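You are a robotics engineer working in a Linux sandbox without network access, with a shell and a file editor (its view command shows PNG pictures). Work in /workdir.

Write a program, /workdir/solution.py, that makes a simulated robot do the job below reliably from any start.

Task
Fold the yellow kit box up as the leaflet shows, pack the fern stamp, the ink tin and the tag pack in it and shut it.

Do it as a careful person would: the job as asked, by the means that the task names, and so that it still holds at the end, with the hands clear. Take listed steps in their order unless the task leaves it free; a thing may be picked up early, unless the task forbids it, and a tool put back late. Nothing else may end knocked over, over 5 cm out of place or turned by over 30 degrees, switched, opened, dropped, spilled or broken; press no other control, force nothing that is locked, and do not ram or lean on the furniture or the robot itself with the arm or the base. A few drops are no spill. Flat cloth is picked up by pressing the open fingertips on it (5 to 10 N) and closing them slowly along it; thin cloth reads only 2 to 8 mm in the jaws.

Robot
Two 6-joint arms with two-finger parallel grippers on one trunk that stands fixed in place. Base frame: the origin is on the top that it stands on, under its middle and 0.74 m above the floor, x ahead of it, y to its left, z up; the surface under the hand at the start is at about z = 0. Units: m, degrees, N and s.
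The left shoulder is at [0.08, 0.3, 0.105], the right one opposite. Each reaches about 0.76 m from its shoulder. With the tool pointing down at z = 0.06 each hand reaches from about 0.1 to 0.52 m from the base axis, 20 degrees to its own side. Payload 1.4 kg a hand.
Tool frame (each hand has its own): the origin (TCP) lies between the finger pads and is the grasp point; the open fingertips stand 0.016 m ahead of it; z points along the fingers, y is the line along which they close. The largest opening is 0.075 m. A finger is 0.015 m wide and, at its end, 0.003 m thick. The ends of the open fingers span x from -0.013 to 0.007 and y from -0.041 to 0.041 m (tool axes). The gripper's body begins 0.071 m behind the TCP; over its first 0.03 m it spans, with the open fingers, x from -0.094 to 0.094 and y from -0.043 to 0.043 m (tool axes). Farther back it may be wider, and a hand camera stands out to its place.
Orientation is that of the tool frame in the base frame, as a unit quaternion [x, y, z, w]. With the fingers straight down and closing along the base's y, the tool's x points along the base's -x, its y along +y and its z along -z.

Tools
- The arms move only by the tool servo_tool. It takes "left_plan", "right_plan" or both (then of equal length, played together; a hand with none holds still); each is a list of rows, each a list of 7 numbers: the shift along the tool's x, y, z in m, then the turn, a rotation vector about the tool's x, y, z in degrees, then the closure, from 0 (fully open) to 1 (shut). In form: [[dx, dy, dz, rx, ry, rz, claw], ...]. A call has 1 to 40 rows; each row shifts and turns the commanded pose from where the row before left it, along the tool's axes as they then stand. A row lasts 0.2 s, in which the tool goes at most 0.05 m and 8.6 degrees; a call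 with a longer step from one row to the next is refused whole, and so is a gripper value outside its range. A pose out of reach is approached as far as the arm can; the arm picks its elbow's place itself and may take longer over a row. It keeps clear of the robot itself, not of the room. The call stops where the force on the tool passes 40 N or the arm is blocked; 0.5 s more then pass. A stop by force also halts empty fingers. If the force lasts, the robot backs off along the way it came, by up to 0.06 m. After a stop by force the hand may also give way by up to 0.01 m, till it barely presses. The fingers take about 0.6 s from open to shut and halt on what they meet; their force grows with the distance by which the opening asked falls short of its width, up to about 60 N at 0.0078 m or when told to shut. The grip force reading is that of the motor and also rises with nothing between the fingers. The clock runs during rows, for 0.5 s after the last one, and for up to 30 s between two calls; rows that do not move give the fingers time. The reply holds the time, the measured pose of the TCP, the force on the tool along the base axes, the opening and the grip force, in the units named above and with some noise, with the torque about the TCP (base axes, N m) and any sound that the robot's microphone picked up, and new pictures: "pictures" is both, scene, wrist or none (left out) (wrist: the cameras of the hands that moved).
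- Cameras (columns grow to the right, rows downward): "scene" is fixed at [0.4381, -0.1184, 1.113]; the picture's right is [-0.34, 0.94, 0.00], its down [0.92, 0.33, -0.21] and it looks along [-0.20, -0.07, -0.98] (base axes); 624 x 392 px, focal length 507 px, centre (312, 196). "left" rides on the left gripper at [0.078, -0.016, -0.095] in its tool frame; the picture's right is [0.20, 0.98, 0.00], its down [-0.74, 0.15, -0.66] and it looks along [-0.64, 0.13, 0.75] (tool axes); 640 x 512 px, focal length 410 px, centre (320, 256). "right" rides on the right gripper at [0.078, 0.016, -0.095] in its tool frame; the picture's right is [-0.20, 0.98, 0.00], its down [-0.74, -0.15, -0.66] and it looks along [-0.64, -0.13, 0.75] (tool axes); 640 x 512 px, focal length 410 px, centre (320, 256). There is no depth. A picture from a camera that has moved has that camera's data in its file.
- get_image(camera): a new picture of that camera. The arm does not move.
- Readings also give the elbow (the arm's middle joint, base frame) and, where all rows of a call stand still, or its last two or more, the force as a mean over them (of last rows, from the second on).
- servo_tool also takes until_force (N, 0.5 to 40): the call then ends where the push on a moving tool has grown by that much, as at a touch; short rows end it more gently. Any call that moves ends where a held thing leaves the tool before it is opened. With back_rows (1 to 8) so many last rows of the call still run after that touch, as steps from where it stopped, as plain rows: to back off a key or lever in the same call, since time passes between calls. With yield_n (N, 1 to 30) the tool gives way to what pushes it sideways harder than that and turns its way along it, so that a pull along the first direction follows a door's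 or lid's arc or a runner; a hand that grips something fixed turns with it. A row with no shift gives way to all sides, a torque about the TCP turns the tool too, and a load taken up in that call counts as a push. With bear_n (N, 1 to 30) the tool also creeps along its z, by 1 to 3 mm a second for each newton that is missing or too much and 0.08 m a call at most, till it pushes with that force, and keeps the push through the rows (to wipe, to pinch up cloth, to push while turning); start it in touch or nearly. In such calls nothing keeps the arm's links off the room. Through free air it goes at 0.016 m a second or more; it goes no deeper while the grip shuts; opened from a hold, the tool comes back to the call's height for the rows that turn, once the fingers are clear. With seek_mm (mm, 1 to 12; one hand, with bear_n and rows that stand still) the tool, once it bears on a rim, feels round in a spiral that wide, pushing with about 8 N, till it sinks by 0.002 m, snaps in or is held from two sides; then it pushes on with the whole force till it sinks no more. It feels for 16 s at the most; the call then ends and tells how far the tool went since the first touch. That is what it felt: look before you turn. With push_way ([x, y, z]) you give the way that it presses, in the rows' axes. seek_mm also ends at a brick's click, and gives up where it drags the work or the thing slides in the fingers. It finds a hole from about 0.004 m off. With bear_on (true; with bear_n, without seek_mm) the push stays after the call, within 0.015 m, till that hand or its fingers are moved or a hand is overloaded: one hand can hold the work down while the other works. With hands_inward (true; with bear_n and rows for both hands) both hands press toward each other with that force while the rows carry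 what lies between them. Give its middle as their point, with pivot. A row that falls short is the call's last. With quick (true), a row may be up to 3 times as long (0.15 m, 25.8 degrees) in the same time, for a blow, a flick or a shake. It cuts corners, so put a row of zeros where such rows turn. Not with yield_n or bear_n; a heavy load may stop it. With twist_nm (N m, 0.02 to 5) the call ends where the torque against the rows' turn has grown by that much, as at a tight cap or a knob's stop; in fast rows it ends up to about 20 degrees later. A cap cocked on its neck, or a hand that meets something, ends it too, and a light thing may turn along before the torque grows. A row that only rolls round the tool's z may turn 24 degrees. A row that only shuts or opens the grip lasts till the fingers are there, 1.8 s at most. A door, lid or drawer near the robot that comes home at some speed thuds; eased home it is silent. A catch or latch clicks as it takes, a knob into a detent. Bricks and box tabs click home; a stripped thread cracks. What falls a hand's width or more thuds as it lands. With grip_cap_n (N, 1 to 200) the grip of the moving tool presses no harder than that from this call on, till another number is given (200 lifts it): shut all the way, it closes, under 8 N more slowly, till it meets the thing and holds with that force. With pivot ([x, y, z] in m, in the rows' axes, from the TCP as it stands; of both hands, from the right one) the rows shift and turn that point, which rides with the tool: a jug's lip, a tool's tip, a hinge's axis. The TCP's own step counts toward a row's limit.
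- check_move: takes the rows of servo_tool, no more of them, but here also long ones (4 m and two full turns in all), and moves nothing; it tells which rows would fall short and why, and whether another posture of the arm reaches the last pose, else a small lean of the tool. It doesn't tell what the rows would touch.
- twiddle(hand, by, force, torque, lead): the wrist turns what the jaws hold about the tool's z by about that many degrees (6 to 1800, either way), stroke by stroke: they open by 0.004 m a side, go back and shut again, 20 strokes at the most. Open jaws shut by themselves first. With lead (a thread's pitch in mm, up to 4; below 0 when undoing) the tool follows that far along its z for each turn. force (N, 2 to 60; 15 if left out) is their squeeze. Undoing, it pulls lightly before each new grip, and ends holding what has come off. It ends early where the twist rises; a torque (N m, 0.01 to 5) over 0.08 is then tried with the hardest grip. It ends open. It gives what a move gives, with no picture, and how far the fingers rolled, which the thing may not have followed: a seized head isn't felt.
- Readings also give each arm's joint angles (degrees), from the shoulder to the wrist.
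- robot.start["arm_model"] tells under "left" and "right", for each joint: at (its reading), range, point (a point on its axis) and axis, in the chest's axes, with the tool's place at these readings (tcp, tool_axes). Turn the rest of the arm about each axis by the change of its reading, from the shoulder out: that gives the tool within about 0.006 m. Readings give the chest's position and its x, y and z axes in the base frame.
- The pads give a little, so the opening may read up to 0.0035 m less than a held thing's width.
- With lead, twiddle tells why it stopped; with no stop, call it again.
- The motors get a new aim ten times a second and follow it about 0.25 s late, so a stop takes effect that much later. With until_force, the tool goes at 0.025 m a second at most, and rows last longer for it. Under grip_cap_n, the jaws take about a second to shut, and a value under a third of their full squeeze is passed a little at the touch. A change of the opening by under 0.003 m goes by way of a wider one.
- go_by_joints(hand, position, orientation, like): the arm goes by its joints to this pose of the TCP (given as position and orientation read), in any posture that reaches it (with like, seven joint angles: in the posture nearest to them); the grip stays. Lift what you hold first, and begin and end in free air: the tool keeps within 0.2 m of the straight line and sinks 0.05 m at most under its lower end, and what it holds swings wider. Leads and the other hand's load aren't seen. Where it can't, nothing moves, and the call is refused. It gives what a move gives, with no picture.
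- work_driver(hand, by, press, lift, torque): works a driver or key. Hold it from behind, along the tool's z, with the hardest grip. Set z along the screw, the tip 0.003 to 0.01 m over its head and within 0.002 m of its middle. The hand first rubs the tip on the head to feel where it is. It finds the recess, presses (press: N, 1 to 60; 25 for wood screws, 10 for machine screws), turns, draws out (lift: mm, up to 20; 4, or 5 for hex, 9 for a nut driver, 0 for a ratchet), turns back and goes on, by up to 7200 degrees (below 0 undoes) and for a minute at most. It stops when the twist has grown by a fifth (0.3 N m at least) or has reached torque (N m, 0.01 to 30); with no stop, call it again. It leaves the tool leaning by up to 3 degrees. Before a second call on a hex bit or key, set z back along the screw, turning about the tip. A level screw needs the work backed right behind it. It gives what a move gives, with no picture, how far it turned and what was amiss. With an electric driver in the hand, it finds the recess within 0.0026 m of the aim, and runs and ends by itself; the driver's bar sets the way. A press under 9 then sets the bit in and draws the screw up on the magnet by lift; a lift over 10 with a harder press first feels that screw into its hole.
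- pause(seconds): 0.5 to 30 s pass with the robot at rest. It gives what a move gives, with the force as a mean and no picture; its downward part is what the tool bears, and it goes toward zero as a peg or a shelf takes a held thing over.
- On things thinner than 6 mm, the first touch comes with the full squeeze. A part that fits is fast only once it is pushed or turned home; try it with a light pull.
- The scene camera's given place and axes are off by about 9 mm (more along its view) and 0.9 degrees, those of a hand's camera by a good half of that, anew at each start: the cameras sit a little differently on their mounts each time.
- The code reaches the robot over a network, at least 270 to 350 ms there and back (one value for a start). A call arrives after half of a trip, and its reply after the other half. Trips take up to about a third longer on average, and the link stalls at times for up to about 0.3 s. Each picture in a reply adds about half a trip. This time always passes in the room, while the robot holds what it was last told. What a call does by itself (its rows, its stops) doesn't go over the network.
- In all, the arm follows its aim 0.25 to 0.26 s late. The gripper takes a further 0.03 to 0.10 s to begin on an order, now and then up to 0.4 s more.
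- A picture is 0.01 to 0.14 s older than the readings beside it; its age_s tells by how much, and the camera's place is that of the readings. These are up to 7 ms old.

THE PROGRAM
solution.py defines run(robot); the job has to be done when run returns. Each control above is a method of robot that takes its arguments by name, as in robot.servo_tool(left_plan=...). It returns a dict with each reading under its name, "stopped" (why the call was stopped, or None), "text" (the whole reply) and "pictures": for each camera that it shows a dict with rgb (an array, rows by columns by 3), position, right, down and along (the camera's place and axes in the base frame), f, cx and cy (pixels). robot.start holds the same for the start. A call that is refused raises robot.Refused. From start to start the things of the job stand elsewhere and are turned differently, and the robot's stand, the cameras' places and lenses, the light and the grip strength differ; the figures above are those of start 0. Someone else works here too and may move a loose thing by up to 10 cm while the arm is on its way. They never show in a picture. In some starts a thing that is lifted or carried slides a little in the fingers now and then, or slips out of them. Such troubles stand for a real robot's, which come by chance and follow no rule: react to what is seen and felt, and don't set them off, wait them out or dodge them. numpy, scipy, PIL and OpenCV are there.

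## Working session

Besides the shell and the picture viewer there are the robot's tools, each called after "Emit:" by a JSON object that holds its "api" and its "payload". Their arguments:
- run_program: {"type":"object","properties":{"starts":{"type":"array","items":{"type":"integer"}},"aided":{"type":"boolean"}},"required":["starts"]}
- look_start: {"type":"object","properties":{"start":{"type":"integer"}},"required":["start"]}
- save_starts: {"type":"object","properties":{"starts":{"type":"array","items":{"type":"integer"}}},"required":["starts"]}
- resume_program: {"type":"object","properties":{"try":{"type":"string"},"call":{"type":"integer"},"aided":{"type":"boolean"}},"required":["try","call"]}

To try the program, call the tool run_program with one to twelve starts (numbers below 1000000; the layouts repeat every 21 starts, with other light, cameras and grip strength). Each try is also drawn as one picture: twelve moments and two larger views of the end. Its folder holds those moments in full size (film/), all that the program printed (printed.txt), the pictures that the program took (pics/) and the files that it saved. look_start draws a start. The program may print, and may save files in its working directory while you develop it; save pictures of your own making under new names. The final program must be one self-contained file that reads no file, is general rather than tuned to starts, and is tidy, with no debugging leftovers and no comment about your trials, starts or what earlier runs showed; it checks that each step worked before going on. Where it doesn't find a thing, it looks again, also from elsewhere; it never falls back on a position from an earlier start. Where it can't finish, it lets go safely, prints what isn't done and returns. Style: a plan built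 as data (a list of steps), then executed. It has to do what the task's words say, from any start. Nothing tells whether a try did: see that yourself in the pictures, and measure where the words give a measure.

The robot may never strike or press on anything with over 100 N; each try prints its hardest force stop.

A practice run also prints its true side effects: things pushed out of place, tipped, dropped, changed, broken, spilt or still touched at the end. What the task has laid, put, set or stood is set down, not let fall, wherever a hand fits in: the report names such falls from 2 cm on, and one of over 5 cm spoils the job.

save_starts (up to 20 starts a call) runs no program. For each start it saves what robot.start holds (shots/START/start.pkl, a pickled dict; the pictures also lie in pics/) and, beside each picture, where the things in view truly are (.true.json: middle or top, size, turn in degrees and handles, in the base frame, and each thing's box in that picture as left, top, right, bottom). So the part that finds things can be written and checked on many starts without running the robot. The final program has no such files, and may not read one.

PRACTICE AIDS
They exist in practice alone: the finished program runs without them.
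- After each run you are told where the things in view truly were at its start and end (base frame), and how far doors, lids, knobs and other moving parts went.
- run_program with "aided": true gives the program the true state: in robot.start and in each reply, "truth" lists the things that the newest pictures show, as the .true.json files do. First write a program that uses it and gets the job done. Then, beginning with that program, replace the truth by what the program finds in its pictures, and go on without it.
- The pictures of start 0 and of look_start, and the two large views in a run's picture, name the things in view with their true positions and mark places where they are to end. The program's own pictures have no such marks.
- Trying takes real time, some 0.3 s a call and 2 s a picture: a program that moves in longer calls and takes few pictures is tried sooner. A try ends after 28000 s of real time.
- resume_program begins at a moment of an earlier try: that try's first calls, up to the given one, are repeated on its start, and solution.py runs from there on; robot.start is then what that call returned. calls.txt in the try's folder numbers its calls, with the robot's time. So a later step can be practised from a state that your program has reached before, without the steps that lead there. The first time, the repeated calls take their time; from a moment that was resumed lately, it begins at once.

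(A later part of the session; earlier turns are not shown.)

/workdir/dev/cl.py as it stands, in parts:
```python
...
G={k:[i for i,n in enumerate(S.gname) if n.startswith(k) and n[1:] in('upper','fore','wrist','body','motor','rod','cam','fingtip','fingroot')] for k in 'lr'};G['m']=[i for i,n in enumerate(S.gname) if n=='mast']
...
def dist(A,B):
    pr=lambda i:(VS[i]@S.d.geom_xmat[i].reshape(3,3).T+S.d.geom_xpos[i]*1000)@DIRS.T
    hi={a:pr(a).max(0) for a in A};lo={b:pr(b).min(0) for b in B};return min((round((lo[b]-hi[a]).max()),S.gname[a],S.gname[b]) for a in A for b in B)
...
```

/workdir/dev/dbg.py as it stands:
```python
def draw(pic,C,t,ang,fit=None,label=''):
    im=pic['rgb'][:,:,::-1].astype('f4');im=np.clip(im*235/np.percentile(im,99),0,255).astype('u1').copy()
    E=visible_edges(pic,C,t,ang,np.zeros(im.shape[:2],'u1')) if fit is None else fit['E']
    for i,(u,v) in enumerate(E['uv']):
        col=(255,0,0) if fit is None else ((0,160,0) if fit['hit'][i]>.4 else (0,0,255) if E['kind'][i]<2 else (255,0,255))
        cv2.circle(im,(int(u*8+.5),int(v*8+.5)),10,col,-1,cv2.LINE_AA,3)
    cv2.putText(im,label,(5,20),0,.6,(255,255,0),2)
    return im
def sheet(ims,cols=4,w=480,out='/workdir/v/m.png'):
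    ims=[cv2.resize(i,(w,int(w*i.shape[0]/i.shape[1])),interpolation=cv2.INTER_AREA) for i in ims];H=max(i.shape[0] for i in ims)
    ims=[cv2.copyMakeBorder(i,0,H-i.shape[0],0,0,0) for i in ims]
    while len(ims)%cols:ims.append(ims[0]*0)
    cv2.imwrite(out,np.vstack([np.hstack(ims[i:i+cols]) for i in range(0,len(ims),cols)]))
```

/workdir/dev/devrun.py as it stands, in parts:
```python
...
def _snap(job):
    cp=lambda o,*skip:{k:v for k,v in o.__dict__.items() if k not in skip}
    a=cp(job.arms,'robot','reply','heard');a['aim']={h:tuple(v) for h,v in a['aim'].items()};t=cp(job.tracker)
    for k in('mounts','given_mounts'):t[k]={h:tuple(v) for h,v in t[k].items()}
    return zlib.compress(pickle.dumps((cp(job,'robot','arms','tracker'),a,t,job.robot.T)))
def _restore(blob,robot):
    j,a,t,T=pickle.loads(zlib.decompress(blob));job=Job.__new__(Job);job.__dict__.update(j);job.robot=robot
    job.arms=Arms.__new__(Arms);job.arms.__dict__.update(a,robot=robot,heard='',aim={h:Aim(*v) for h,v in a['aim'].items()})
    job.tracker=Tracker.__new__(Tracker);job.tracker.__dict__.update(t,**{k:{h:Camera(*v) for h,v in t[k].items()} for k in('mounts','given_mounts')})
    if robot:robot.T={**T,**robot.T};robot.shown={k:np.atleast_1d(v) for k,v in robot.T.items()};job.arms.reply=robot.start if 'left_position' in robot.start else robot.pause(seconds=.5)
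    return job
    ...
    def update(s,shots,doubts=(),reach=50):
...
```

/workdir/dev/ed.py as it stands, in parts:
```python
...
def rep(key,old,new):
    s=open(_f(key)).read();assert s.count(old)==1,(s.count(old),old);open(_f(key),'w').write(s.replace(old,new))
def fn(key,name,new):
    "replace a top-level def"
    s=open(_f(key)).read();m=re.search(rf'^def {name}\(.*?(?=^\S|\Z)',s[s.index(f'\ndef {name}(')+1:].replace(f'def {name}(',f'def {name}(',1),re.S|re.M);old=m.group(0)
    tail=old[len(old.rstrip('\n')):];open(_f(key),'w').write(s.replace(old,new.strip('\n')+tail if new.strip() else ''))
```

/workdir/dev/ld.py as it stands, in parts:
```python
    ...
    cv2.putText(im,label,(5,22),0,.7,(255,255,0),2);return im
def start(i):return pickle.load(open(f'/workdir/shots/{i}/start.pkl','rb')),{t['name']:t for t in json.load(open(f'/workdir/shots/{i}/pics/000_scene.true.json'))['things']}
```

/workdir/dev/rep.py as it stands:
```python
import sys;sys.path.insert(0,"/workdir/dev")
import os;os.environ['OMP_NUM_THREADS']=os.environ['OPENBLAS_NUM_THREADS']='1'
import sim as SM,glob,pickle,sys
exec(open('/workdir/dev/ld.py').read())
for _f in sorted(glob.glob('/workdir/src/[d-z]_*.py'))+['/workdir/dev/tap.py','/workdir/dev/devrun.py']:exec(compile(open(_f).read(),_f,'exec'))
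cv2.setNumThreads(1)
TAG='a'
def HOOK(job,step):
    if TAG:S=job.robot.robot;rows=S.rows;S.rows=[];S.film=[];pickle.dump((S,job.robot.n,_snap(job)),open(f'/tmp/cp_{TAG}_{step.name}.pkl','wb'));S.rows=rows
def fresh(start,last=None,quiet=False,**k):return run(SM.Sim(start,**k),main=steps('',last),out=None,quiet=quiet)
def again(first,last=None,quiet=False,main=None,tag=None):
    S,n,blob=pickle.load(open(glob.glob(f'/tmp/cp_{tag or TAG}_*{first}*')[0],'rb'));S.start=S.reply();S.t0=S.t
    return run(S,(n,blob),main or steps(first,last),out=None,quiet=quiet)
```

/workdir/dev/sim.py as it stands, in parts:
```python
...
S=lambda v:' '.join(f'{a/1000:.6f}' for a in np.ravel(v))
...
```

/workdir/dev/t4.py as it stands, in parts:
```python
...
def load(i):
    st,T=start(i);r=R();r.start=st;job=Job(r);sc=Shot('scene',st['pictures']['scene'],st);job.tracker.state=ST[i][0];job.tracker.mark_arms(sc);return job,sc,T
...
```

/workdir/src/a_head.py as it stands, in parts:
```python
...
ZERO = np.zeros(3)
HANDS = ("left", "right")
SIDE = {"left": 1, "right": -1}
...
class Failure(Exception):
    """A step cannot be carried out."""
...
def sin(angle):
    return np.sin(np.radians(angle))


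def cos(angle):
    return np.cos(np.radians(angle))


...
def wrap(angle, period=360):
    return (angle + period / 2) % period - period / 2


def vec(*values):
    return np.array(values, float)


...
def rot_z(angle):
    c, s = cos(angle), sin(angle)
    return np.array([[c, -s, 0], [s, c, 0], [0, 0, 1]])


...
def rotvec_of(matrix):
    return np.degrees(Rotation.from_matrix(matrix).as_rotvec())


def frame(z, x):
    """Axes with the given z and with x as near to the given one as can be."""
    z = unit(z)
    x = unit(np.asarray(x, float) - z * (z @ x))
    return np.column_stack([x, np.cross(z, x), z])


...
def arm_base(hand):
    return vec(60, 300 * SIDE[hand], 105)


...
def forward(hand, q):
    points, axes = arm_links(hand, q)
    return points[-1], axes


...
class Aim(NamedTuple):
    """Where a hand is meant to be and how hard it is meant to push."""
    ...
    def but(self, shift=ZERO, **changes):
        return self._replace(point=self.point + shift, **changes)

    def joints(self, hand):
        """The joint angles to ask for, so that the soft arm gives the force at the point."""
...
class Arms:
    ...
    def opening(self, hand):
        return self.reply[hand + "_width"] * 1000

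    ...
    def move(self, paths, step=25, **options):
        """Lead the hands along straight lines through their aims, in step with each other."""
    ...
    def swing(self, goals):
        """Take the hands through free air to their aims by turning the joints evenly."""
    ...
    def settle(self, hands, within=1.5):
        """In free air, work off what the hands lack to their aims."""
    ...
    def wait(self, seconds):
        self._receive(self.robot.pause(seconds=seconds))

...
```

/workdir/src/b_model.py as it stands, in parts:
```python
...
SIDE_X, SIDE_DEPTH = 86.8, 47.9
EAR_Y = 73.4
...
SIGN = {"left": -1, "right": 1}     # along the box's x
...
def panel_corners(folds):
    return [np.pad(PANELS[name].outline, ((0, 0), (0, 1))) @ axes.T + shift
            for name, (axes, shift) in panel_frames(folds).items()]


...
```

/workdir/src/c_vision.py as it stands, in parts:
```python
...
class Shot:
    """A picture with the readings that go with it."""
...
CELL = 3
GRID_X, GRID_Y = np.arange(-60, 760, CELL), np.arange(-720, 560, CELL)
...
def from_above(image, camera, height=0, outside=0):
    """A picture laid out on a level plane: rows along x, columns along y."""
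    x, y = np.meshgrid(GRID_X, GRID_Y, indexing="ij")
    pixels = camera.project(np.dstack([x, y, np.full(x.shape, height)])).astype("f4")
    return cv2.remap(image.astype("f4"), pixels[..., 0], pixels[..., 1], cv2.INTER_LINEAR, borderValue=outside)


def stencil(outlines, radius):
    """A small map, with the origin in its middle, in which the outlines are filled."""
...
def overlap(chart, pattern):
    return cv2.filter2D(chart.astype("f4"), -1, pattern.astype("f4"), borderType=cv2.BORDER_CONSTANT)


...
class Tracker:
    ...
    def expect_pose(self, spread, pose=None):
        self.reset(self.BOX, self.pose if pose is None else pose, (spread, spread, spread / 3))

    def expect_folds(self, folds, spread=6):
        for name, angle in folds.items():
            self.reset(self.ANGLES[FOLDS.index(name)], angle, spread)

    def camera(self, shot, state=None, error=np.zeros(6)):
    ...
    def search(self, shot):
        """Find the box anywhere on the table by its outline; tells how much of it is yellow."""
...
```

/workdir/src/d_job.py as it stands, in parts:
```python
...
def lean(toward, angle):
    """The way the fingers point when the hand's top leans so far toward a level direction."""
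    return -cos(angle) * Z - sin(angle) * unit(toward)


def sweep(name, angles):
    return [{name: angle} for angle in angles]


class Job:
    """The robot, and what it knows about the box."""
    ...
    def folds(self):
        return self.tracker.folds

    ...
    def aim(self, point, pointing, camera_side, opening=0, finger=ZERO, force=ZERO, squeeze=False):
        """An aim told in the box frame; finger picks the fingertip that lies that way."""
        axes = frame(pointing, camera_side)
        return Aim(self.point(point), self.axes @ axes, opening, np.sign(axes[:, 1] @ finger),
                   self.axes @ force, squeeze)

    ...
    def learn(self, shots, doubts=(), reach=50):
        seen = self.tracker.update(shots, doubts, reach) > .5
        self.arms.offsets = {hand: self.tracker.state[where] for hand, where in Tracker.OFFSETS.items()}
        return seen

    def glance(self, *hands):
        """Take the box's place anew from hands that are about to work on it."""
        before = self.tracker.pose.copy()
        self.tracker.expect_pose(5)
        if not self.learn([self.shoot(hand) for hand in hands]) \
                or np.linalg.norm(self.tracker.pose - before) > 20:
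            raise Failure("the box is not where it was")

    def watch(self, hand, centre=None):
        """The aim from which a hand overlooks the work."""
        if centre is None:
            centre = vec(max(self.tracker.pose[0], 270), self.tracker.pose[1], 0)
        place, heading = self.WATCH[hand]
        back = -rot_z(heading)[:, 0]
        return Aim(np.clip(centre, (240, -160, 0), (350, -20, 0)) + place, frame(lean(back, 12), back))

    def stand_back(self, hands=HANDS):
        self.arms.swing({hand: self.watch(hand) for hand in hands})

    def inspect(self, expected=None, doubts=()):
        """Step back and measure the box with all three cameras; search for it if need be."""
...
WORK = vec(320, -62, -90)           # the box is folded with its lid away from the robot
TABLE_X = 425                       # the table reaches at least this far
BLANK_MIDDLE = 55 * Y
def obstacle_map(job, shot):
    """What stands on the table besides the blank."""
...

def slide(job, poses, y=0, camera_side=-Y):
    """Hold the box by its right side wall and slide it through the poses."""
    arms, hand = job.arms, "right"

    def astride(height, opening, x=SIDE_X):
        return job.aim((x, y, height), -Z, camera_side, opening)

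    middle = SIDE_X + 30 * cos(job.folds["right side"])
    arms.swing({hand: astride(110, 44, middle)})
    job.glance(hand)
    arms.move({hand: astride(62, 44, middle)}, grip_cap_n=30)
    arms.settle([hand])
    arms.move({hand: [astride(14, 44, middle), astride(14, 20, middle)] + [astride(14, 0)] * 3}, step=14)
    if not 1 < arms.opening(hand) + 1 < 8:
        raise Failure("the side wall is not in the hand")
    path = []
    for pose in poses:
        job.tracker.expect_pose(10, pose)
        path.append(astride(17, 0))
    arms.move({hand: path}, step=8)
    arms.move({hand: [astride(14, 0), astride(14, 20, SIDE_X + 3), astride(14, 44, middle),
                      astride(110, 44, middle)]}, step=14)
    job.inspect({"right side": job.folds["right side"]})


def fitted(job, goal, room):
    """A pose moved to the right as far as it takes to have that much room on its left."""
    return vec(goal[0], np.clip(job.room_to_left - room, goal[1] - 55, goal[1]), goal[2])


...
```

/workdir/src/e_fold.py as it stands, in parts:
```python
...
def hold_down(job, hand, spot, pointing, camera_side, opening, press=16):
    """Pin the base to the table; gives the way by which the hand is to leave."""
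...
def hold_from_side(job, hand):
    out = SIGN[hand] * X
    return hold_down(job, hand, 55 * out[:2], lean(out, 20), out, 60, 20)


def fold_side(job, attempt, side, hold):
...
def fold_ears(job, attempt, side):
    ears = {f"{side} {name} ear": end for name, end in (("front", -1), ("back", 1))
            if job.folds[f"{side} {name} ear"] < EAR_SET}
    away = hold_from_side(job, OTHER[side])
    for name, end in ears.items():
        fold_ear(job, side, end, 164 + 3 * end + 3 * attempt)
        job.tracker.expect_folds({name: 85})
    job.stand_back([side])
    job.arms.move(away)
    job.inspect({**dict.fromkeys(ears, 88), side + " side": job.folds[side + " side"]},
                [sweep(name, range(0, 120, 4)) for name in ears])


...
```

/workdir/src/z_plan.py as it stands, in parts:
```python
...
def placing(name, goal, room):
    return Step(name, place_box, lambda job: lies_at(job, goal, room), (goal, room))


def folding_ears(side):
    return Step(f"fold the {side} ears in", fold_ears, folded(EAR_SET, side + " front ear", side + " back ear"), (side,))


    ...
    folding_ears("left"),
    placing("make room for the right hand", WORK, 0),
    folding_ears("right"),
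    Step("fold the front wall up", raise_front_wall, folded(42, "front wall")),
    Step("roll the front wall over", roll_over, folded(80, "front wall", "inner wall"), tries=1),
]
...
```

```bash
cd /workdir; cat dev/lg.py; cat dev/show.py; python dev/lg.py 043_start15 222 270 LS LFE LBE | cut -c1-200
```

```text
# lg.py RUN a b [keys]: per call readings, in the estimated box frame
exec(open('/workdir/dev/rep.py').read().replace('import sim as SM,','import '))
d=sorted(glob.glob(f'/workdir/runs/{sys.argv[1].replace("last","")}*'))[-1]
L=pickle.load(open(d+'/log.pkl','rb'));f=lambda v,n=0:','.join(f'{a:.{n}f}' for a in np.round(v,n)+0)
for e in L:
    if int(sys.argv[2])<=e['n']<=int(sys.argv[3]) and 'left_position' in e['r']:
        j=_restore(e['keep'],None);A=j.arms;A.reply=e['r'];o=f"#{e['n']} {e['tag']}";B=j.axes;O=j.point(ZERO)
        for h in HANDS:
            if f' {h[0]}F' in e['line']:o+=f" |{h[0]} aim {f((A.aim[h].point-O)@B)} act {f((A.actual(h)-O)@B,1)} z {f((forward(h,A.true_joints(h))[1][:,2]@B*57.3)[:2])} F {f(A.force(h)@B)} w{A.opening(h):.1f} g{e['r'][h+'_grip_force']:.0f}"
        print(o,f(e['T']['box'][[0,1,3]]) if 'box' in e['T'] else '',*[f'{k}={e["T"].get(k,0):.0f}' for k in sys.argv[4:]])
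# show.py RUN cam n1,n2.. [x0,y0,x1,y1] [cols] [w]
import sys,pickle,glob,cv2,numpy as np
exec(open('/workdir/dev/dbg.py').read())
d=sorted(glob.glob(f'/workdir/runs/{sys.argv[1].replace("last","")}*'))[-1]
L=pickle.load(open(d+'/log.pkl','rb'));a=sys.argv
ns=None if a[3]=='all' else [int(v) for v in a[3].split(',')];ims=[]
for e in L:
    for c in a[2].split(','):
        p=(e['r'].get('pictures') or {}).get(c)
        if p and (ns is None or e['n'] in ns):
            im=p['rgb'][:,:,::-1].astype('f4');im=(np.clip(im/np.percentile(im,99.5),0,1)**.7*250).astype('u1')
            if len(a)>4 and a[4]!='-':x0,y0,x1,y1=map(int,a[4].split(','));im=cv2.resize(im[y0:y1,x0:x1],None,fx=640/(x1-x0),fy=640/(x1-x0),interpolation=cv2.INTER_CUBIC)
            im=im.copy();cv2.putText(im,f"{e['n']} {e['tag']} {c}",(5,25),0,.8,(255,255,0),2);ims.append(im)
sheet(ims,int(a[5]) if len(a)>5 else 3,int(a[6]) if len(a)>6 else 420)
#222 hold_down |r aim 55,0,3 act 57.1,-2.8,3.6 z -19,0 F 0,-1,21 w59.5 g0 320,-119,-91 LS=78 LFE=-0 LBE=-0
#223 fold_ear |l aim -120,-104,80 act -114.8,-102.1,83.8 z 13,9 F 1,1,1 w26.0 g0 320,-119,-91 LS=78 LFE=-0 LBE=-0
#225 fold_ear |l aim -107,-104,25 act -102.4,-100.6,28.4 z 13,9 F 0,-1,1 w26.0 g0 320,-119,-91 LS=78 LFE=-0 LBE=-0
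#226 settle |l aim -107,-104,25 act -109.0,-105.6,19.2 z 12,9 F 0,0,0 w26.0 g0 320,-119,-91 LS=78 LFE=-0 LBE=-0
#227 settle |l aim -107,-104,25 act -110.2,-105.2,21.2 z 12,9 F 1,1,-1 w26.0 g0 320,-119,-91 LS=78 LFE=-0 LBE=-0
#228 settle |l aim -107,-104,25 act -105.9,-103.7,26.5 z 13,9 F -1,-1,0 w26.0 g0 320,-119,-91 LS=78 LFE=-0 LBE=-0
#229 fold_ear |l aim -77,-44,32 act -84.7,-51.8,39.5 z 12,7 F -1,-1,0 w17.8 g0 320,-120,-91 LS=102 LFE=3 LBE=-0
#230 fold_ear 320,-120,-91 LS=102 LFE=3 LBE=-0
#231 fold_ear |l aim -74,-90,80 act -70.3,-87.0,89.1 z 14,10 F 0,-1,0 w74.7 g0 320,-120,-91 LS=78 LFE=1 LBE=-0
#232 fold_ear |l aim -119,104,80 act -119.0,104.9,91.6 z 13,16 F -1,-2,-1 w25.6 g0 320,-120,-91 LS=78 LFE=1 LBE=-0
#234 fold_ear |l aim -107,104,25 act -105.3,106.4,39.9 z 13,16 F 1,1,1 w25.6 g0 320,-120,-91 LS=78 LFE=1 LBE=-0
#235 settle |l aim -107,104,25 act -107.9,104.0,23.9 z 12,15 F -1,-1,0 w25.6 g0 320,-120,-91 LS=78 LFE=1 LBE=-0
#236 settle |l aim -107,104,25 act -107.0,102.4,23.0 z 12,15 F 0,-1,0 w25.6 g0 320,-120,-91 LS=78 LFE=1 LBE=-0
#237 settle |l aim -107,104,25 act -107.6,103.5,23.8 z 12,15 F 0,0,1 w25.6 g0 320,-120,-91 LS=78 LFE=1 LBE=-0
#238 fold_ear |l aim -80,43,31 act -86.9,59.4,32.8 z 11,18 F 0,3,0 w17.5 g0 319,-120,-91 LS=94 LFE=1 LBE=8
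#239 fold_ear 319,-120,-91 LS=92 LFE=1 LBE=8
#240 fold_ear |l aim -73,90,80 act -72.5,89.8,79.7 z 12,15 F -1,-1,-1 w74.8 g0 320,-121,-91 LS=78 LFE=1 LBE=7
#241 stand_back |l aim -199,-62,150 act -197.7,-59.3,152.2 z 8,9 F 1,1,2 w29.8 g0 320,-121,-91 LS=78 LFE=1 LBE=7
#242 fold_ears |r aim 78,2,89 act 80.6,1.8,87.6 z -19,0 F 0,0,0 w59.5 g0 320,-121,-91 LS=78 LFE=1 LBE=7
#243 stand_back |l aim -199,-62,150 act -198.9,-59.3,151.5 z 7,9 F 1,0,0 w0.0 g39 |r aim 141,-98,150 act 141.6,-97.9,151.2 z -5,11 F 0,1,1 w0.0 g39 320,-121,-91 LS=78 LFE=1 LBE=7
#244 inspect 320,-121,-91 LS=78 LFE=1 LBE=7
#248 hold_down |r aim 79,0,89 act 80.5,-2.2,88.0 z -19,0 F 0,1,0 w60.0 g0 320,-121,-91 LS=78 LFE=1 LBE=7
#250 hold_down |r aim 55,0,15 act 55.8,-1.0,15.3 z -20,0 F 1,1,1 w60.0 g0 320,-121,-91 LS=78 LFE=1 LBE=7
#251 hold_down |r aim 55,0,3 act 57.4,-2.7,3.6 z -19,0 F 0,-2,21 w59.8 g0 320,-121,-91 LS=78 LFE=1 LBE=7
#252 fold_ear |l aim -120,-104,80 act -118.0,-101.3,81.8 z 12,9 F 1,2,0 w26.0 g0 320,-121,-91 LS=78 LFE=1 LBE=7
#254 fold_ear |l aim -107,-104,25 act -106.0,-101.5,28.4 z 13,9 F -1,0,2 w26.0 g0 320,-121,-91 LS=78 LFE=1 LBE=7
#255 settle |l aim -107,-104,25 act -108.1,-103.4,23.4 z 12,9 F 1,0,1 w26.0 g0 320,-121,-91 LS=78 LFE=1 LBE=7
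#256 settle |l aim -107,-104,25 act -106.3,-105.2,23.5 z 12,9 F 0,0,1 w26.0 g0 320,-121,-91 LS=78 LFE=1 LBE=7
#257 settle |l aim -107,-104,25 act -107.0,-104.1,23.6 z 12,9 F 1,1,0 w26.0 g0 320,-121,-91 LS=78 LFE=1 LBE=7
#258 fold_ear |l aim -79,-43,32 act -90.0,-55.1,30.0 z 10,7 F 0,0,1 w18.3 g0 320,-121,-91 LS=98 LFE=4 LBE=7
#259 fold_ear 320,-121,-91 LS=96 LFE=4 LBE=7
#260 fold_ear |l aim -73,-90,80 act -75.6,-85.6,81.2 z 12,10 F 0,1,-1 w74.5 g0 319,-122,-91 LS=78 LFE=4 LBE=7
#261 fold_ear |l aim -119,104,80 act -118.9,103.8,83.4 z 12,15 F -2,-2,-1 w29.5 g0 319,-122,-91 LS=78 LFE=4 LBE=7
#263 fold_ear |l aim -107,104,25 act -108.0,103.5,28.3 z 12,15 F -1,0,0 w25.6 g0 319,-122,-91 LS=78 LFE=4 LBE=7
#264 settle |l aim -107,104,25 act -107.8,102.3,22.5 z 12,15 F 0,0,0 w25.6 g0 319,-122,-91 LS=78 LFE=4 LBE=7
#265 settle |l aim -107,104,25 act -106.9,104.1,23.8 z 12,15 F -1,-1,0 w25.6 g0 319,-122,-91 LS=78 LFE=4 LBE=7
#266 fold_ear |l aim -82,42,31 act -79.4,52.7,33.5 z 11,17 F 2,2,1 w13.9 g0 319,-122,-91 LS=77 LFE=4 LBE=161
#267 fold_ear 319,-122,-91 LS=77 LFE=4 LBE=161
#268 fold_ear |l aim -73,90,80 act -70.9,92.5,79.2 z 12,15 F 0,0,-1 w75.0 g0 319,-122,-91 LS=73 LFE=4 LBE=94
#269 stand_back |l aim -200,-60,150 act -199.3,-58.1,153.1 z 7,9 F 0,0,0 w18.1 g0 319,-122,-91 LS=73 LFE=4 LBE=94
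#270 fold_ears |r aim 75,1,89 act 76.7,-0.1,86.9 z -19,0 F 0,0,-1 w60.0 g0 319,-122,-91 LS=73 LFE=4 LBE=94
```

View /workdir/runs/043_start15/film.png

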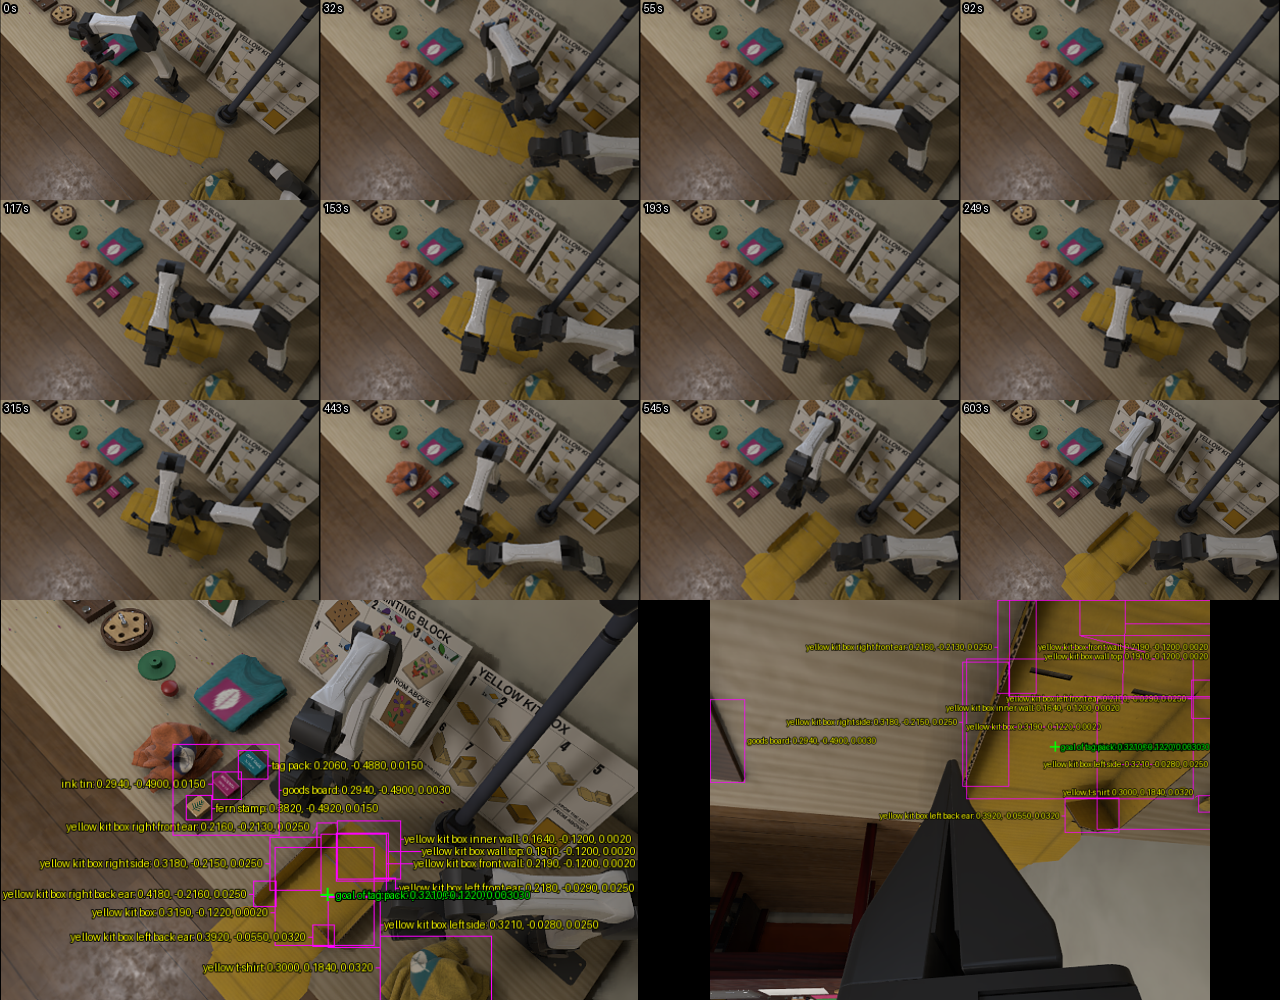

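```bash
cd /workdir; cat dev/c2.py; cat dev/ed.py dev/rep.py dev/t.py; grep -n "GRID_X\b.*=\|CELL =" src/c_vision.py; sed -n '/^def from_above/,/^class Tracker/p' src/c_vision.py
```

```text
exec(open('/workdir/dev/rep.py').read().replace('import sim as SM,','import '))
import json
from scipy import ndimage as ni
F=dict.fromkeys(FOLDS,0);F['right side']=90
hull=cv2.convexHull(np.vstack(panel_corners(F))[:,:2].astype('f4'))[:,0];pts=np.vstack([np.linspace(a,b,6) for c in panel_corners(F) for a,b in zip(c,np.roll(c,-1,0))])
def dm(polys):
    m=np.ones((len(GRID_X),len(GRID_Y)),'u1')
    for p in polys:cv2.fillPoly(m,[cell_of(p).round().astype('i4')],0)
    return (ni.distance_transform_edt(m)-ni.distance_transform_edt(1-m))*CELL
ring=lambda r,x,y:np.array([(x+r*cos(a),y+r*sin(a)) for a in range(0,360,20)])
xs,ys=np.arange(140,400,6),np.arange(-280,40,3)
for i in range(21):
    T={t['name']:t for t in json.load(open(f'/workdir/shots/{i}/pics/000_scene.true.json'))['things']}
    s=np.array(T['yellow t-shirt']['centre'][:2])*1000;b=T['goods board'];B=(np.array([(50,135,0),(-50,135,0),(-50,-135,0),(50,-135,0)])@rot_z(b['yaw']).T+np.array(b['centre'])*1000)[:,:2]
    ds=dm([s+[(-112,-55),(-40,-85),(90,-82),(115,0),(70,80),(-10,95),(-100,75)]]);db=dm([B]);dr=dm([ring(50,0,0),ring(42,60,-300)]);o=[]
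    for yaw in range(int(T['yellow kit box']['yaw']),-91,-5):
        P=(pts@rot_z(yaw).T)[:,:2];c=lambda d:d[((xs[:,None,None]+P[:,0]-GRID_X[0])/CELL).round().astype(int).clip(0,len(GRID_X)-1),((ys[None,:,None]+P[:,1]-GRID_Y[0])/CELL).round().astype(int)].min(2)
        v=np.where((c(ds)>=15)&(c(dr)>5),c(db),-99);k=np.unravel_index(v.argmax(),v.shape);o.append((int(v.max()),yaw,int(xs[k[0]]),int(ys[k[1]])))
    print(i,min(o),end='; ')
# helpers for editing the sources
import re,glob
def _f(key):return glob.glob(f'/workdir/src/{key}_*.py')[0]
def rep(key,old,new):
    s=open(_f(key)).read();assert s.count(old)==1,(s.count(old),old);open(_f(key),'w').write(s.replace(old,new))
def fn(key,name,new):
    "replace a top-level def"
    s=open(_f(key)).read();m=re.search(rf'^def {name}\(.*?(?=^\S|\Z)',s[s.index(f'\ndef {name}(')+1:].replace(f'def {name}(',f'def {name}(',1),re.S|re.M);old=m.group(0)
    tail=old[len(old.rstrip('\n')):];open(_f(key),'w').write(s.replace(old,new.strip('\n')+tail if new.strip() else ''))
import sys;sys.path.insert(0,"/workdir/dev")
import os;os.environ['OMP_NUM_THREADS']=os.environ['OPENBLAS_NUM_THREADS']='1'
import sim as SM,glob,pickle,sys
exec(open('/workdir/dev/ld.py').read())
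for _f in sorted(glob.glob('/workdir/src/[d-z]_*.py'))+['/workdir/dev/tap.py','/workdir/dev/devrun.py']:exec(compile(open(_f).read(),_f,'exec'))
cv2.setNumThreads(1)
TAG='a'
def HOOK(job,step):
    if TAG:S=job.robot.robot;rows=S.rows;S.rows=[];S.film=[];pickle.dump((S,job.robot.n,_snap(job)),open(f'/tmp/cp_{TAG}_{step.name}.pkl','wb'));S.rows=rows
def fresh(start,last=None,quiet=False,**k):return run(SM.Sim(start,**k),main=steps('',last),out=None,quiet=quiet)
def again(first,last=None,quiet=False,main=None,tag=None):
    S,n,blob=pickle.load(open(glob.glob(f'/tmp/cp_{tag or TAG}_*{first}*')[0],'rb'));S.start=S.reply();S.t0=S.t
    return run(S,(n,blob),main or steps(first,last),out=None,quiet=quiet)
exec(open('/workdir/dev/rep.py').read())
first,_,last=sys.argv[1].rpartition(':')
for a in sys.argv[2:]:
    TAG='s'+a;print('#### start',a);j=again(first,last) if first else fresh(int(a),last,edge=480)
236:CELL = 3
237:GRID_X, GRID_Y = np.arange(-60, 760, CELL), np.arange(-720, 560, CELL)
247:    x, y = np.meshgrid(GRID_X, GRID_Y, indexing="ij")
def from_above(image, camera, height=0, outside=0):
    """A picture laid out on a level plane: rows along x, columns along y."""
    x, y = np.meshgrid(GRID_X, GRID_Y, indexing="ij")
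    pixels = camera.project(np.dstack([x, y, np.full(x.shape, height)])).astype("f4")
    return cv2.remap(image.astype("f4"), pixels[..., 0], pixels[..., 1], cv2.INTER_LINEAR, borderValue=outside)


def stencil(outlines, radius):
    """A small map, with the origin in its middle, in which the outlines are filled."""
    half = int(radius / CELL)
    mask = np.zeros((2 * half + 1,) * 2, "u1")
    for outline in outlines:
        cv2.fillPoly(mask, [(outline[:, 1::-1] / CELL + half).round().astype("i4")], 1)
    return mask


def overlap(chart, pattern):
    return cv2.filter2D(chart.astype("f4"), -1, pattern.astype("f4"), borderType=cv2.BORDER_CONSTANT)


# ---------------------------------------------------------------- keeping track

class Tracker:
```

```bash
cd /workdir; cat > dev/c3.py <<'E'
exec(open('/workdir/dev/rep.py').read().replace('import sim as SM,','import '))
exec(open('/workdir/dev/dbg.py').read())
class R:pass
ims=[]
for i in map(int,sys.argv[1:]):
    r=R();r.start=pickle.load(open(f'/workdir/shots/{i}/start.pkl','rb'));r.T={}
    f=f'/tmp/ob{i}.pkl'
    shot=Shot('scene',r.start['pictures']['scene'],r.start)
    if os.path.exists(f):job=_restore(pickle.load(open(f,'rb')),None)
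    else:
        job=Job(r);job.tracker.search(shot);job.learn([shot],reach=24);pickle.dump(_snap(job),open(f,'wb'))
    job.obstacles=obstacle_map(job,shot)
    blocked = job.obstacles[(GRID_X > 150) & (GRID_X < TABLE_X)].sum(0) > 3
    job.room_to_left = GRID_Y[blocked & (GRID_Y > 30)].min(initial=400)
    job.tracker.expect_folds({'right side':88})
    im=from_above(shot.rgb,job.tracker.camera(shot))[:,:,::-1];im=np.clip(im/np.percentile(im,99)*255,0,255).astype('u1');im[job.obstacles]=im[job.obstacles]//2+np.array([0,0,120],'u1');im=cv2.resize(im,None,fx=2,fy=2)
    ps=route(job,fitted(job,WORK,235))
    for k,p in enumerate(ps):
        P=np.vstack(panel_corners(job.folds))@rot_z(p[2]).T+vec(*p[:2],0);h=cv2.convexHull(P[:,:2].astype('f4'))[:,0]
        cv2.polylines(im,[((h-(GRID_X[0],GRID_Y[0]))[:,::-1]/CELL*2).round().astype('i4')],True,(255,255-10*k,10*k),1)
    im=im[:420,80:720].copy();cv2.putText(im,str(i),(5,400),0,1.2,(0,255,255),2);ims.append(im)
sheet(ims,4,380)
E
python - <<'E'
exec(open('dev/ed.py').read())
fn('d','route','''
def route(job, goal):
    """Poses that take the blank to a goal, well clear of the things on its lid's side, which it might slip under."""
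    start = job.tracker.pose
    angle = wrap(goal[2] - start[2])
    yaws = start[2] + angle * np.r_[0, 0, 0, np.linspace(0, 1, int(abs(angle) / 7) + 2), 1, 1]
    hazard = 0
    for part, margin, weight in ((GRID_Y > 60, 60, 12), (GRID_Y <= 60, 20, 3)):
        distance = cv2.distanceTransform((~(job.obstacles & part)).astype("u1"), cv2.DIST_L2, 5) * CELL
        hazard += weight * np.maximum(1 - distance / margin, 0) ** 2
    xs, ys = GRID_X[::2], GRID_Y[::2]
    cost = (xs[:, None] - start[0]) ** 2. + (ys - start[1]) ** 2.
    sideways = (xs[:, None] - start[0]) * cos(start[2]) + (ys - start[1]) * sin(start[2])
    costs = []
    for yaw in yaws:
        for axis in (0, 1):
            cost = np.min([np.roll(cost, k, axis) + .25 * k * k for k in range(-8, 9)], 0)
        outline = stencil([corners @ rot_z(yaw).T for corners in panel_corners(job.folds)], 330)
        beyond = xs + (rot_z(yaw) @ BLANK_MIDDLE)[0] - (TABLE_X - 45)
        cost = cost + overlap(hazard, outline)[::2, ::2] + 40 * np.maximum(beyond, 0)[:, None]
        cost += (len(costs) < 3) * sideways ** 2      # it is first drawn straight back
        costs.append(cost)
    poses = [vec(*goal[:2], yaws[-1])]
    for yaw, cost in zip(yaws[::-1], costs[::-1]):
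        away = ((xs[:, None] - poses[0][0]) ** 2 + (ys - poses[0][1]) ** 2) / (2 * CELL) ** 2
        row, column = np.unravel_index((cost + .25 * away).argmin(), cost.shape)
        poses.insert(0, vec(xs[row], ys[column], yaw))
    poses = np.array([start] + poses)
    poses[1:-1] = (poses[:-2] + 2 * poses[1:-1] + poses[2:]) / 4
    return poses
''')
E
time python dev/c3.py 0 1 2 4 5 6 7 8 9 10 12 15 17 19 20 3
```

```text
real	0m21.026s
user	0m20.557s
sys	0m0.183s
```

View /workdir/v/m.png

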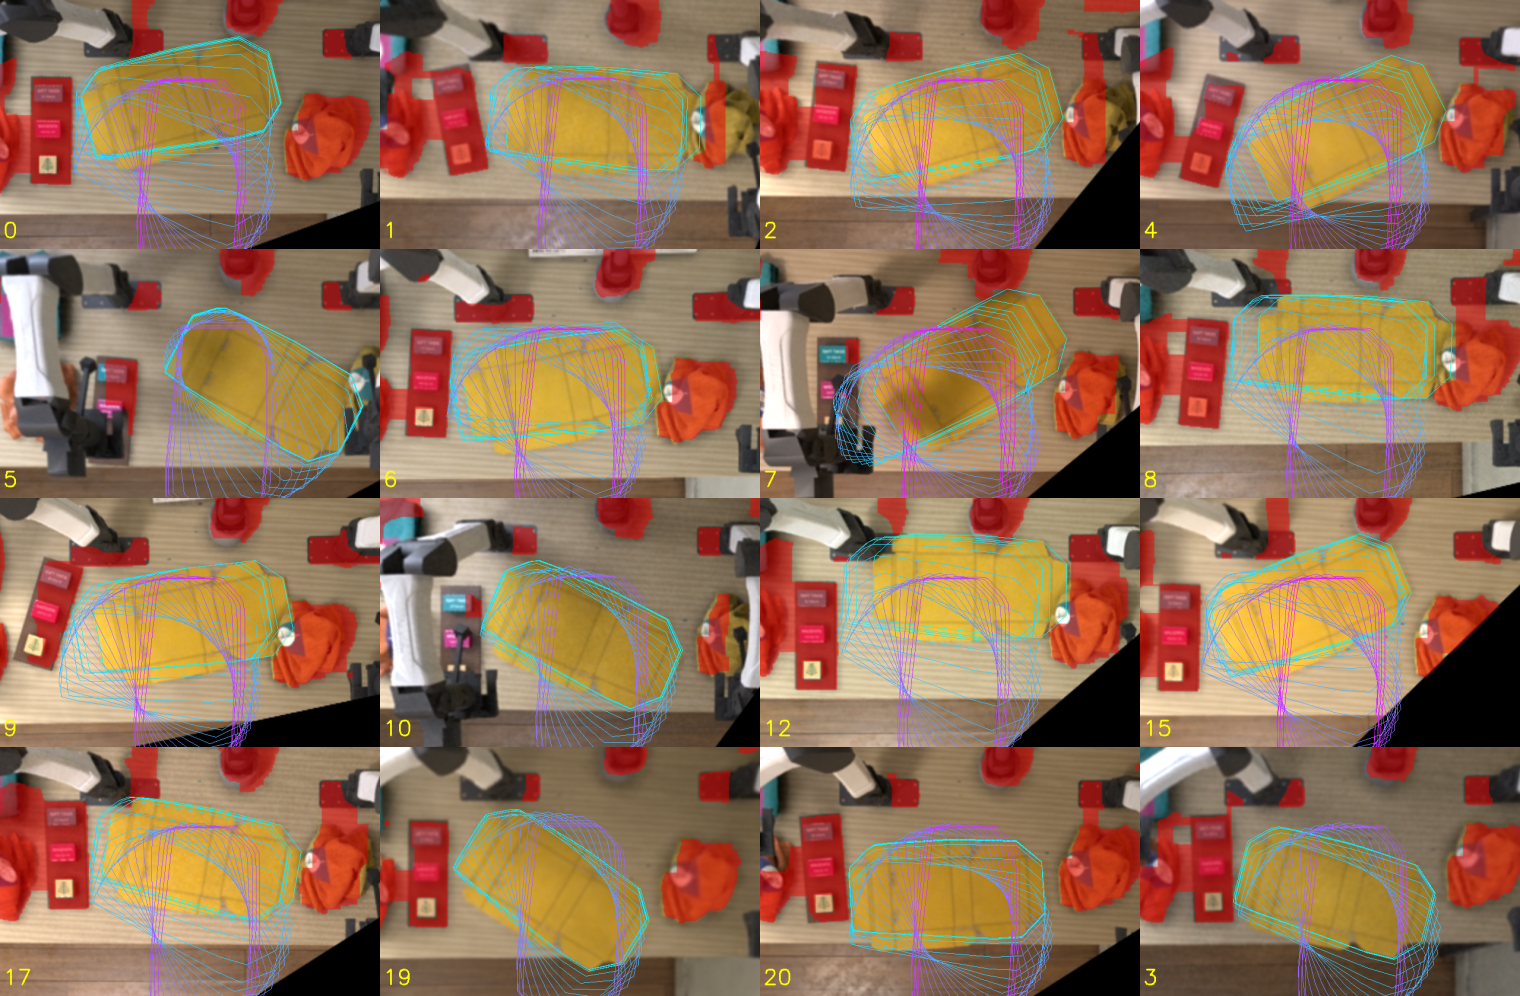

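```bash
cd /workdir; python - <<'E'
exec(open('dev/ed.py').read())
fn('d','slide','''
def slide(job, poses, y=0, camera_side=-Y):
    """Hold the box by its right side wall and slide it through the poses, its front end a little raised."""
    arms, hand = job.arms, "right"

    def astride(height, opening, x=SIDE_X, pitch=0):
        return job.aim((x, y, height), lean(Y, pitch), camera_side, opening)

    middle = SIDE_X + 30 * cos(job.folds["right side"])
    arms.swing({"left": parked("left")})
    arms.swing({hand: astride(110, 44, middle)})
    job.glance(hand)
    arms.move({hand: astride(62, 44, middle)}, grip_cap_n=30)
    arms.settle([hand], 3)
    arms.move({hand: [astride(14, 44, middle), astride(14, 20, middle)] + [astride(14, 0)] * 3}, step=14)
    if not 0 < arms.opening(hand) < 7:
        raise Failure("the side wall is not in the hand")
    path = []
    for pose in poses:
        job.tracker.expect_pose(10, pose)
        share = np.clip(abs(wrap(pose[2] - poses[-1][2])) / 40, 0, 1)
        path.append(astride(17 + 13 * share, 0, pitch=4 * share))
    arms.move({hand: path}, step=8)
    arms.move({hand: [astride(14, 0), astride(14, 20, SIDE_X + 3), astride(14, 44, middle),
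                      astride(110, 44, middle)]}, step=14)
    job.inspect({"right side": job.folds["right side"]})
''')
rep('d','''def sweep(name''','''def parked(hand):
    """An aim at which a hand is out of the other one's way."""
    return Aim(vec(330, 290 * SIDE[hand], 170), frame(lean(-X, 15), -X))


def sweep(name''')
fn('e','fold_ear','''
def fold_ear(job, name, side, end, angle):
    """Lead an ear round with the closed fingers, low and far from its crease so that its wall does not give."""
    arms, out = job.arms, SIGN[side] * X

    def on_arc(swing, height=14, push=0):
        along = cos(swing) * end * Y - sin(swing) * out
        normal = -sin(swing) * end * Y - cos(swing) * out
        point = (SIDE_X + 2) * out + end * EAR_Y * Y + (44 - 2 * end) * along - 6 * normal + height * Z
        return job.aim(point, lean(out, np.interp(swing, (0, 90, 140), (28, 15, 2))), out - .7 * end * Y,
                       force=push * normal)

    start = job.folds[name] - 30
    arms.swing({side: on_arc(start, 85)})
    job.glance(side)
    arms.move({side: on_arc(start)})
    arms.settle([side], 2.5)
    arms.move({side: [on_arc(a, push=np.interp(a, (0, 90), (0, 1.2))) for a in np.linspace(start, angle, 14)]}, step=7)
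    arms.wait(4)
    arms.move({side: [on_arc(125), on_arc(95), on_arc(65), on_arc(60, 85)]}, step=18)
''')
rep('e','fold_ear(job, side, end, 164 + 3 * end + 3 * attempt)','fold_ear(job, name, side, end, 152 + 5 * attempt)')
rep('e','''    return hold_down(job, hand, 55 * out[:2], lean(out, 20), out, 60, 20)
''','''    return hold_down(job, hand, 60 * out[:2], lean(out, 27), -Y, 0, 20)
''')
rep('z','''    placing("make room for the right hand", WORK, 0),
    folding_ears("right"),
''','''    folding_ears("right"),
    placing("make room for the right hand", WORK, 0),
''')
E
N=40 ./t2 "right ears" 15 5; grep -h "fold_ear\|see3" /tmp/o15 | cut -c1-120 | tail -16
```

```text
#### start 15
#66 hold_down t145 rF0,-1,23 w-0  RS=66 {'RS-rfingroot': 3} 
#82 fold_side t188 rF-2,1,-2 w-0  box=320,-113,1,-91,0 RS=74 {'RS-rfingroot': 15} 
#92 hold_down t200 rF0,-1,23 w-0  RS=63 {'RS-rfingroot': 3} 
#95 fold_ear t205 lF-3,0,3 w-0  t-shirt=302,187,0,0,0  
#119 hold_down t256 lF-1,2,23 w-0  LBE=81 LS=65 {'LS-lfingroot': 4, 'LBE-lfingroot': 7} 
fold the right ears in: the right hand cannot reach [ 209. -232.   85.]
#122 let_go t261 lF-1,-1,-2 w16  box=303,-57,1,-93,0 LBE=86 LS=72 L=-1 {'LS-lfingroot': 6} 
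#134 hold_down t276 lF0,2,22 w-0  LBE=82 LS=63 {'LS-lfingroot': 2, 'LBE-lfingroot': 6} 
#135 fold_ear t280 rF5,-1,3 w-0  LBE=81 {'rcam-mount!': 33} 
== @156 end t=324.4
#### start 5
fold the right side up: the edge slips off the fingers
#64 let_go t135 lF-2,-1,-2 w16  box=237,11,1,-29,0 t-shirt=300,391,0,0,0  
#85 rub_up t166 rF5,2,3 w-0  RS=101 {'RS-rfingroot': 27} 
#88 rub_up t173 rF6,2,1 w-0  RS=102 {'RS-rfingroot': 9} 
#91 rub_up t181 rF6,2,0 w-0  RS=103 {'RS-rfingroot': 9} 
#94 rub_up t188 rF6,3,-1 w-0  RS=103 {'RS-rfingroot': 9} 
#97 rub_up t195 rF6,2,0 w-0  RS=102 {'RS-rfingroot': 9} 
#100 rub_up t203 rF6,2,0 w-0  RS=102 {'RS-rfingroot': 9} 
#103 rub_up t210 rF5,2,-1 w-0  RS=102 {'RS-rfingroot': 9} 
#106 rub_up t218 rF5,2,0 w-0  RS=102 {'RS-rfingroot': 9} 
#109 rub_up t225 rF5,2,0 w-0  RS=102 {'RS-rfingroot': 9} 
fold the right side up: the edge slips off the fingers
#114 let_go t235 lF-1,-2,-2 w16  box=214,20,1,-33,0 {'LF-shirt': 2} 
NOT DONE fold the right side up
== @121 end t=240.8
#96 fold_ear t212 lF1,-7,1 w-0  LFE=153 LS=80  
#97 fold_ear t216  LFE=157  
#98 fold_ear t219 lF1,0,-2 w-0  LFE=91 LS=78  
#105 fold_ear t233 lF-11,15,-6 w-0  LBE=146 LS=75  
#106 fold_ear t238  LBE=149  
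#107 fold_ear t240 lF-14,10,-7 w-0  LBE=86 LS=78  
#109 fold_ears t245 rF-1,2,-3 w-0  RS=71  
   @114 see3 0.88 -0.5,-3.2,-0.1 LS~77 LFE~90 LBE~88
#135 fold_ear t280 rF5,-1,3 w-0  LBE=81 {'rcam-mount!': 33} 
#139 fold_ear t289 rF0,6,1 w-0  RFE=157 RS=66  
#141 fold_ear t296 rF2,0,-3 w-0  RFE=92 RS=71  
#147 fold_ear t309 rF6,4,2 w-0  RBE=148 RS=67  
#148 fold_ear t314  RBE=152 RS=69  
#149 fold_ear t316 rF-3,1,-3 w-0  RBE=87 RS=71  
#151 fold_ears t321 lF0,-1,-2 w-0  LBE=86 LS=71  
   @156 see3 0.85 0.1,-1.6,-0.3 RS~71 RFE~92 RBE~87
```

```bash
cd /workdir; cat dev/cl.py | head -40; grep -n "mount!\|'!'\|!\"" dev/sim.py | cut -c1-260
```

```text
exec(open('/workdir/dev/rep.py').read())
import mujoco,json
TAG=None
S=SM.Sim(6,err=0);J=Job(S)
LAY=[(lambda t:(t['centre'][0]*1000,t['centre'][1]*1000,t['yaw']))({t['name']:t for t in json.load(open(f'/workdir/shots/{i}/pics/000_scene.true.json'))['things']}['yellow kit box']) for i in range(21)]
G={k:[i for i,n in enumerate(S.gname) if n.startswith(k) and n[1:] in('upper','fore','wrist','body','motor','rod','cam','fingtip','fingroot')] for k in 'lr'};G['m']=[i for i,n in enumerate(S.gname) if n=='mast']
def put(h,a):
    q=a.but(force=ZERO).joints(h);S.d.qpos[S.qa[h]]=np.radians(q-SM.Q0);S.d.qpos[S.fa[h]]=a.opening/2000;mujoco.mj_kinematics(S.m,S.d);return q
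_k=np.arange(3000)+.5;_z=1-2*_k/3000;DIRS=np.vstack([np.c_[np.sqrt(1-_z*_z)*np.cos(2.39996*_k),np.sqrt(1-_z*_z)*np.sin(2.39996*_k),_z],[(cos(a),sin(a),0) for a in range(0,360,5)]])
VS=[np.unique(np.vstack([f[1] for f in fs]).round(2),axis=0) for fs in S.faces]
def dist(A,B):
    pr=lambda i:(VS[i]@S.d.geom_xmat[i].reshape(3,3).T+S.d.geom_xpos[i]*1000)@DIRS.T
    hi={a:pr(a).max(0) for a in A};lo={b:pr(b).min(0) for b in B};return min((round((lo[b]-hi[a]).max()),S.gname[a],S.gname[b]) for a in A for b in B)
def clear(l,r):
    put('left',l);put('right',r);return dist(G['l'],G['r']),dist(G['l']+G['r'],G['m'])
159:                    if dd<100 and c[2]<220:s.touch[h[0]+nm+'-mount!']=max(s.touch.get(h[0]+nm+'-mount!',0),110-dd)
```

```bash
cd /workdir; sed -n 150,160p dev/sim.py | cut -c1-260; cat > dev/dry.py <<'E'
# kinematic dry run: dry(pose,folds,fn)
exec(open('/workdir/dev/cl.py').read())
def dry(pose,folds,action,label=''):
    job=Job(S);A=job.arms;T=job.tracker;T.expect_pose(1,vec(*pose));T.expect_folds(folds);W={};job.room_to_left=400
    job.glance=lambda *a,**k:None;A.settle=lambda *a,**k:None;A.wait=lambda s:None;A.actual=lambda h:A.aim[h].point;A.opening=lambda h:3
    def insp(expected=None,doubts=(),**k):job.stand_back();T.expect_folds(expected or {})
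    job.inspect=insp
    def play(rows,goals,options):
        tag=[f.function for f in inspect.stack(0)[1:] if f.function not in('move','swing')][0];A.aim.update(goals)
        def note(k,v,lim,txt=''):
            if v<min(lim,W.get((tag,k),(999,))[0]):W[tag,k]=(round(v),txt)
        for h,g in goals.items():note('lean'+h[0],-np.linalg.norm(rotvec_of(forward(h,g.but(force=ZERO).joints(h))[1].T@g.axes)),-2)
        n=max(map(len,rows.values()))
        for i in sorted({*range(n-1,-1,-max(2,n//6))}):
            for h in HANDS:
                if h in rows:A.joints[h]=rows[h][i][0];A.jaws[h]=rows[h][i][1]
                q=A.aim[h].but(force=ZERO).joints(h) if np.linalg.norm(A.aim[h].force)>4 else A.joints[h]
                S.d.qpos[S.qa[h]]=np.radians(q-SM.Q0);S.d.qpos[S.fa[h]]=A.jaws[h]/2000
                p,R=forward(h,q);c=p+R@(98,-16*SIDE[h],-105)
                if c[2]<220:note('cam'+h[0],np.linalg.norm((c-arm_base(h))[:2]),112)
            mujoco.mj_kinematics(S.m,S.d);d=dist(G['l'],G['r']);note('arms',d[0],42,d[1]+'-'+d[2]);d=dist(G['l']+G['r'],G['m']);note('mast',d[0],42,d[1])
    for h in HANDS:A.aim[h]=job.watch(h);A.joints[h]=A.aim[h].joints(h)
    A._play=play
    try:action(job)
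    except Failure as e:print('FAIL',e)
    print(label,pose,'; '.join(f'{a} {b} {v[0]} {v[1]}' for (a,b),v in W.items()))
E
python - <<'E'
exec(open('dev/ed.py').read())
rep('e','60 * out[:2], lean(out, 27), -Y, 0, 20)','(50 * out - 15 * Y)[:2], lean(out - .6 * Y, 23), -Y, 0, 20)')
rep('z','''    folding_ears("right"),
    placing("make room for the right hand", WORK, 0),
''','''    placing("make room for the right hand", WORK, 0),
    folding_ears("right"),
''')
E
cat > /tmp/a.py <<'E'
exec(open('/workdir/dev/dry.py').read())
F={'left side':77,'right side':77}
for y in(-62,-117):
  dry((320,y,-90),{'right side':77},lambda j:fold_side(j,0,'left',hold_from_side),'LS')
  for s in HANDS:dry((320,y,-90),F,lambda j:fold_ears(j,0,s),s)
E
time python /tmp/a.py
```

```text
        for h,p in P.items():
            if len(p)!=n or n>40 or any(np.linalg.norm(r[:3])>.05 or np.linalg.norm(r[3:6])>8.6 or not 0<=r[6]<=1 for r in p):raise s.Refused('bad rows')
            if grip_cap_n:s.m.actuator_forcerange[12+HANDS.index(h),0]=-min(45,grip_cap_n)
        for k in range(n):
            to={}
            for h,p in P.items():
                a,R=s.cmd[h];s.cmd[h]=(a+R@np.array(p[k][:3])*1000,R@turn(p[k][3:6]));to[h],mg=ik(h,*s.cmd[h]);s.w[h]=75*(1-p[k][6])
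                for nm,pt in(('cam',(98,-16*SIDE[h],-105)),('fin',(-94,0,-70))):
                    c=s.cmd[h][0]+s.cmd[h][1]@pt;dd=np.hypot(c[0]-60,c[1]-300*SIDE[h])
                    if dd<100 and c[2]<220:s.touch[h[0]+nm+'-mount!']=max(s.touch.get(h[0]+nm+'-mount!',0),110-dd)
                if mg<-.01:print('!! OUT OF REACH',h,to[h]);to[h]=np.clip(to[h],*LIM.T)
LS (320, -62, -90) 
left (320, -62, -90) fold_ear arms 4 lbody-rbody
right (320, -62, -90) fold_ear camr 75 ; fold_ear arms 5 lbody-rbody
LS (320, -117, -90) hold_down camr 103 
left (320, -117, -90) hold_down camr 103 ; fold_ear arms 4 lbody-rbody; fold_ear leanl -6 
FAIL the right hand cannot reach [ 210. -234.   85.]
right (320, -117, -90) 
real	0m2.461s
user	0m2.356s
sys	0m0.075s
```

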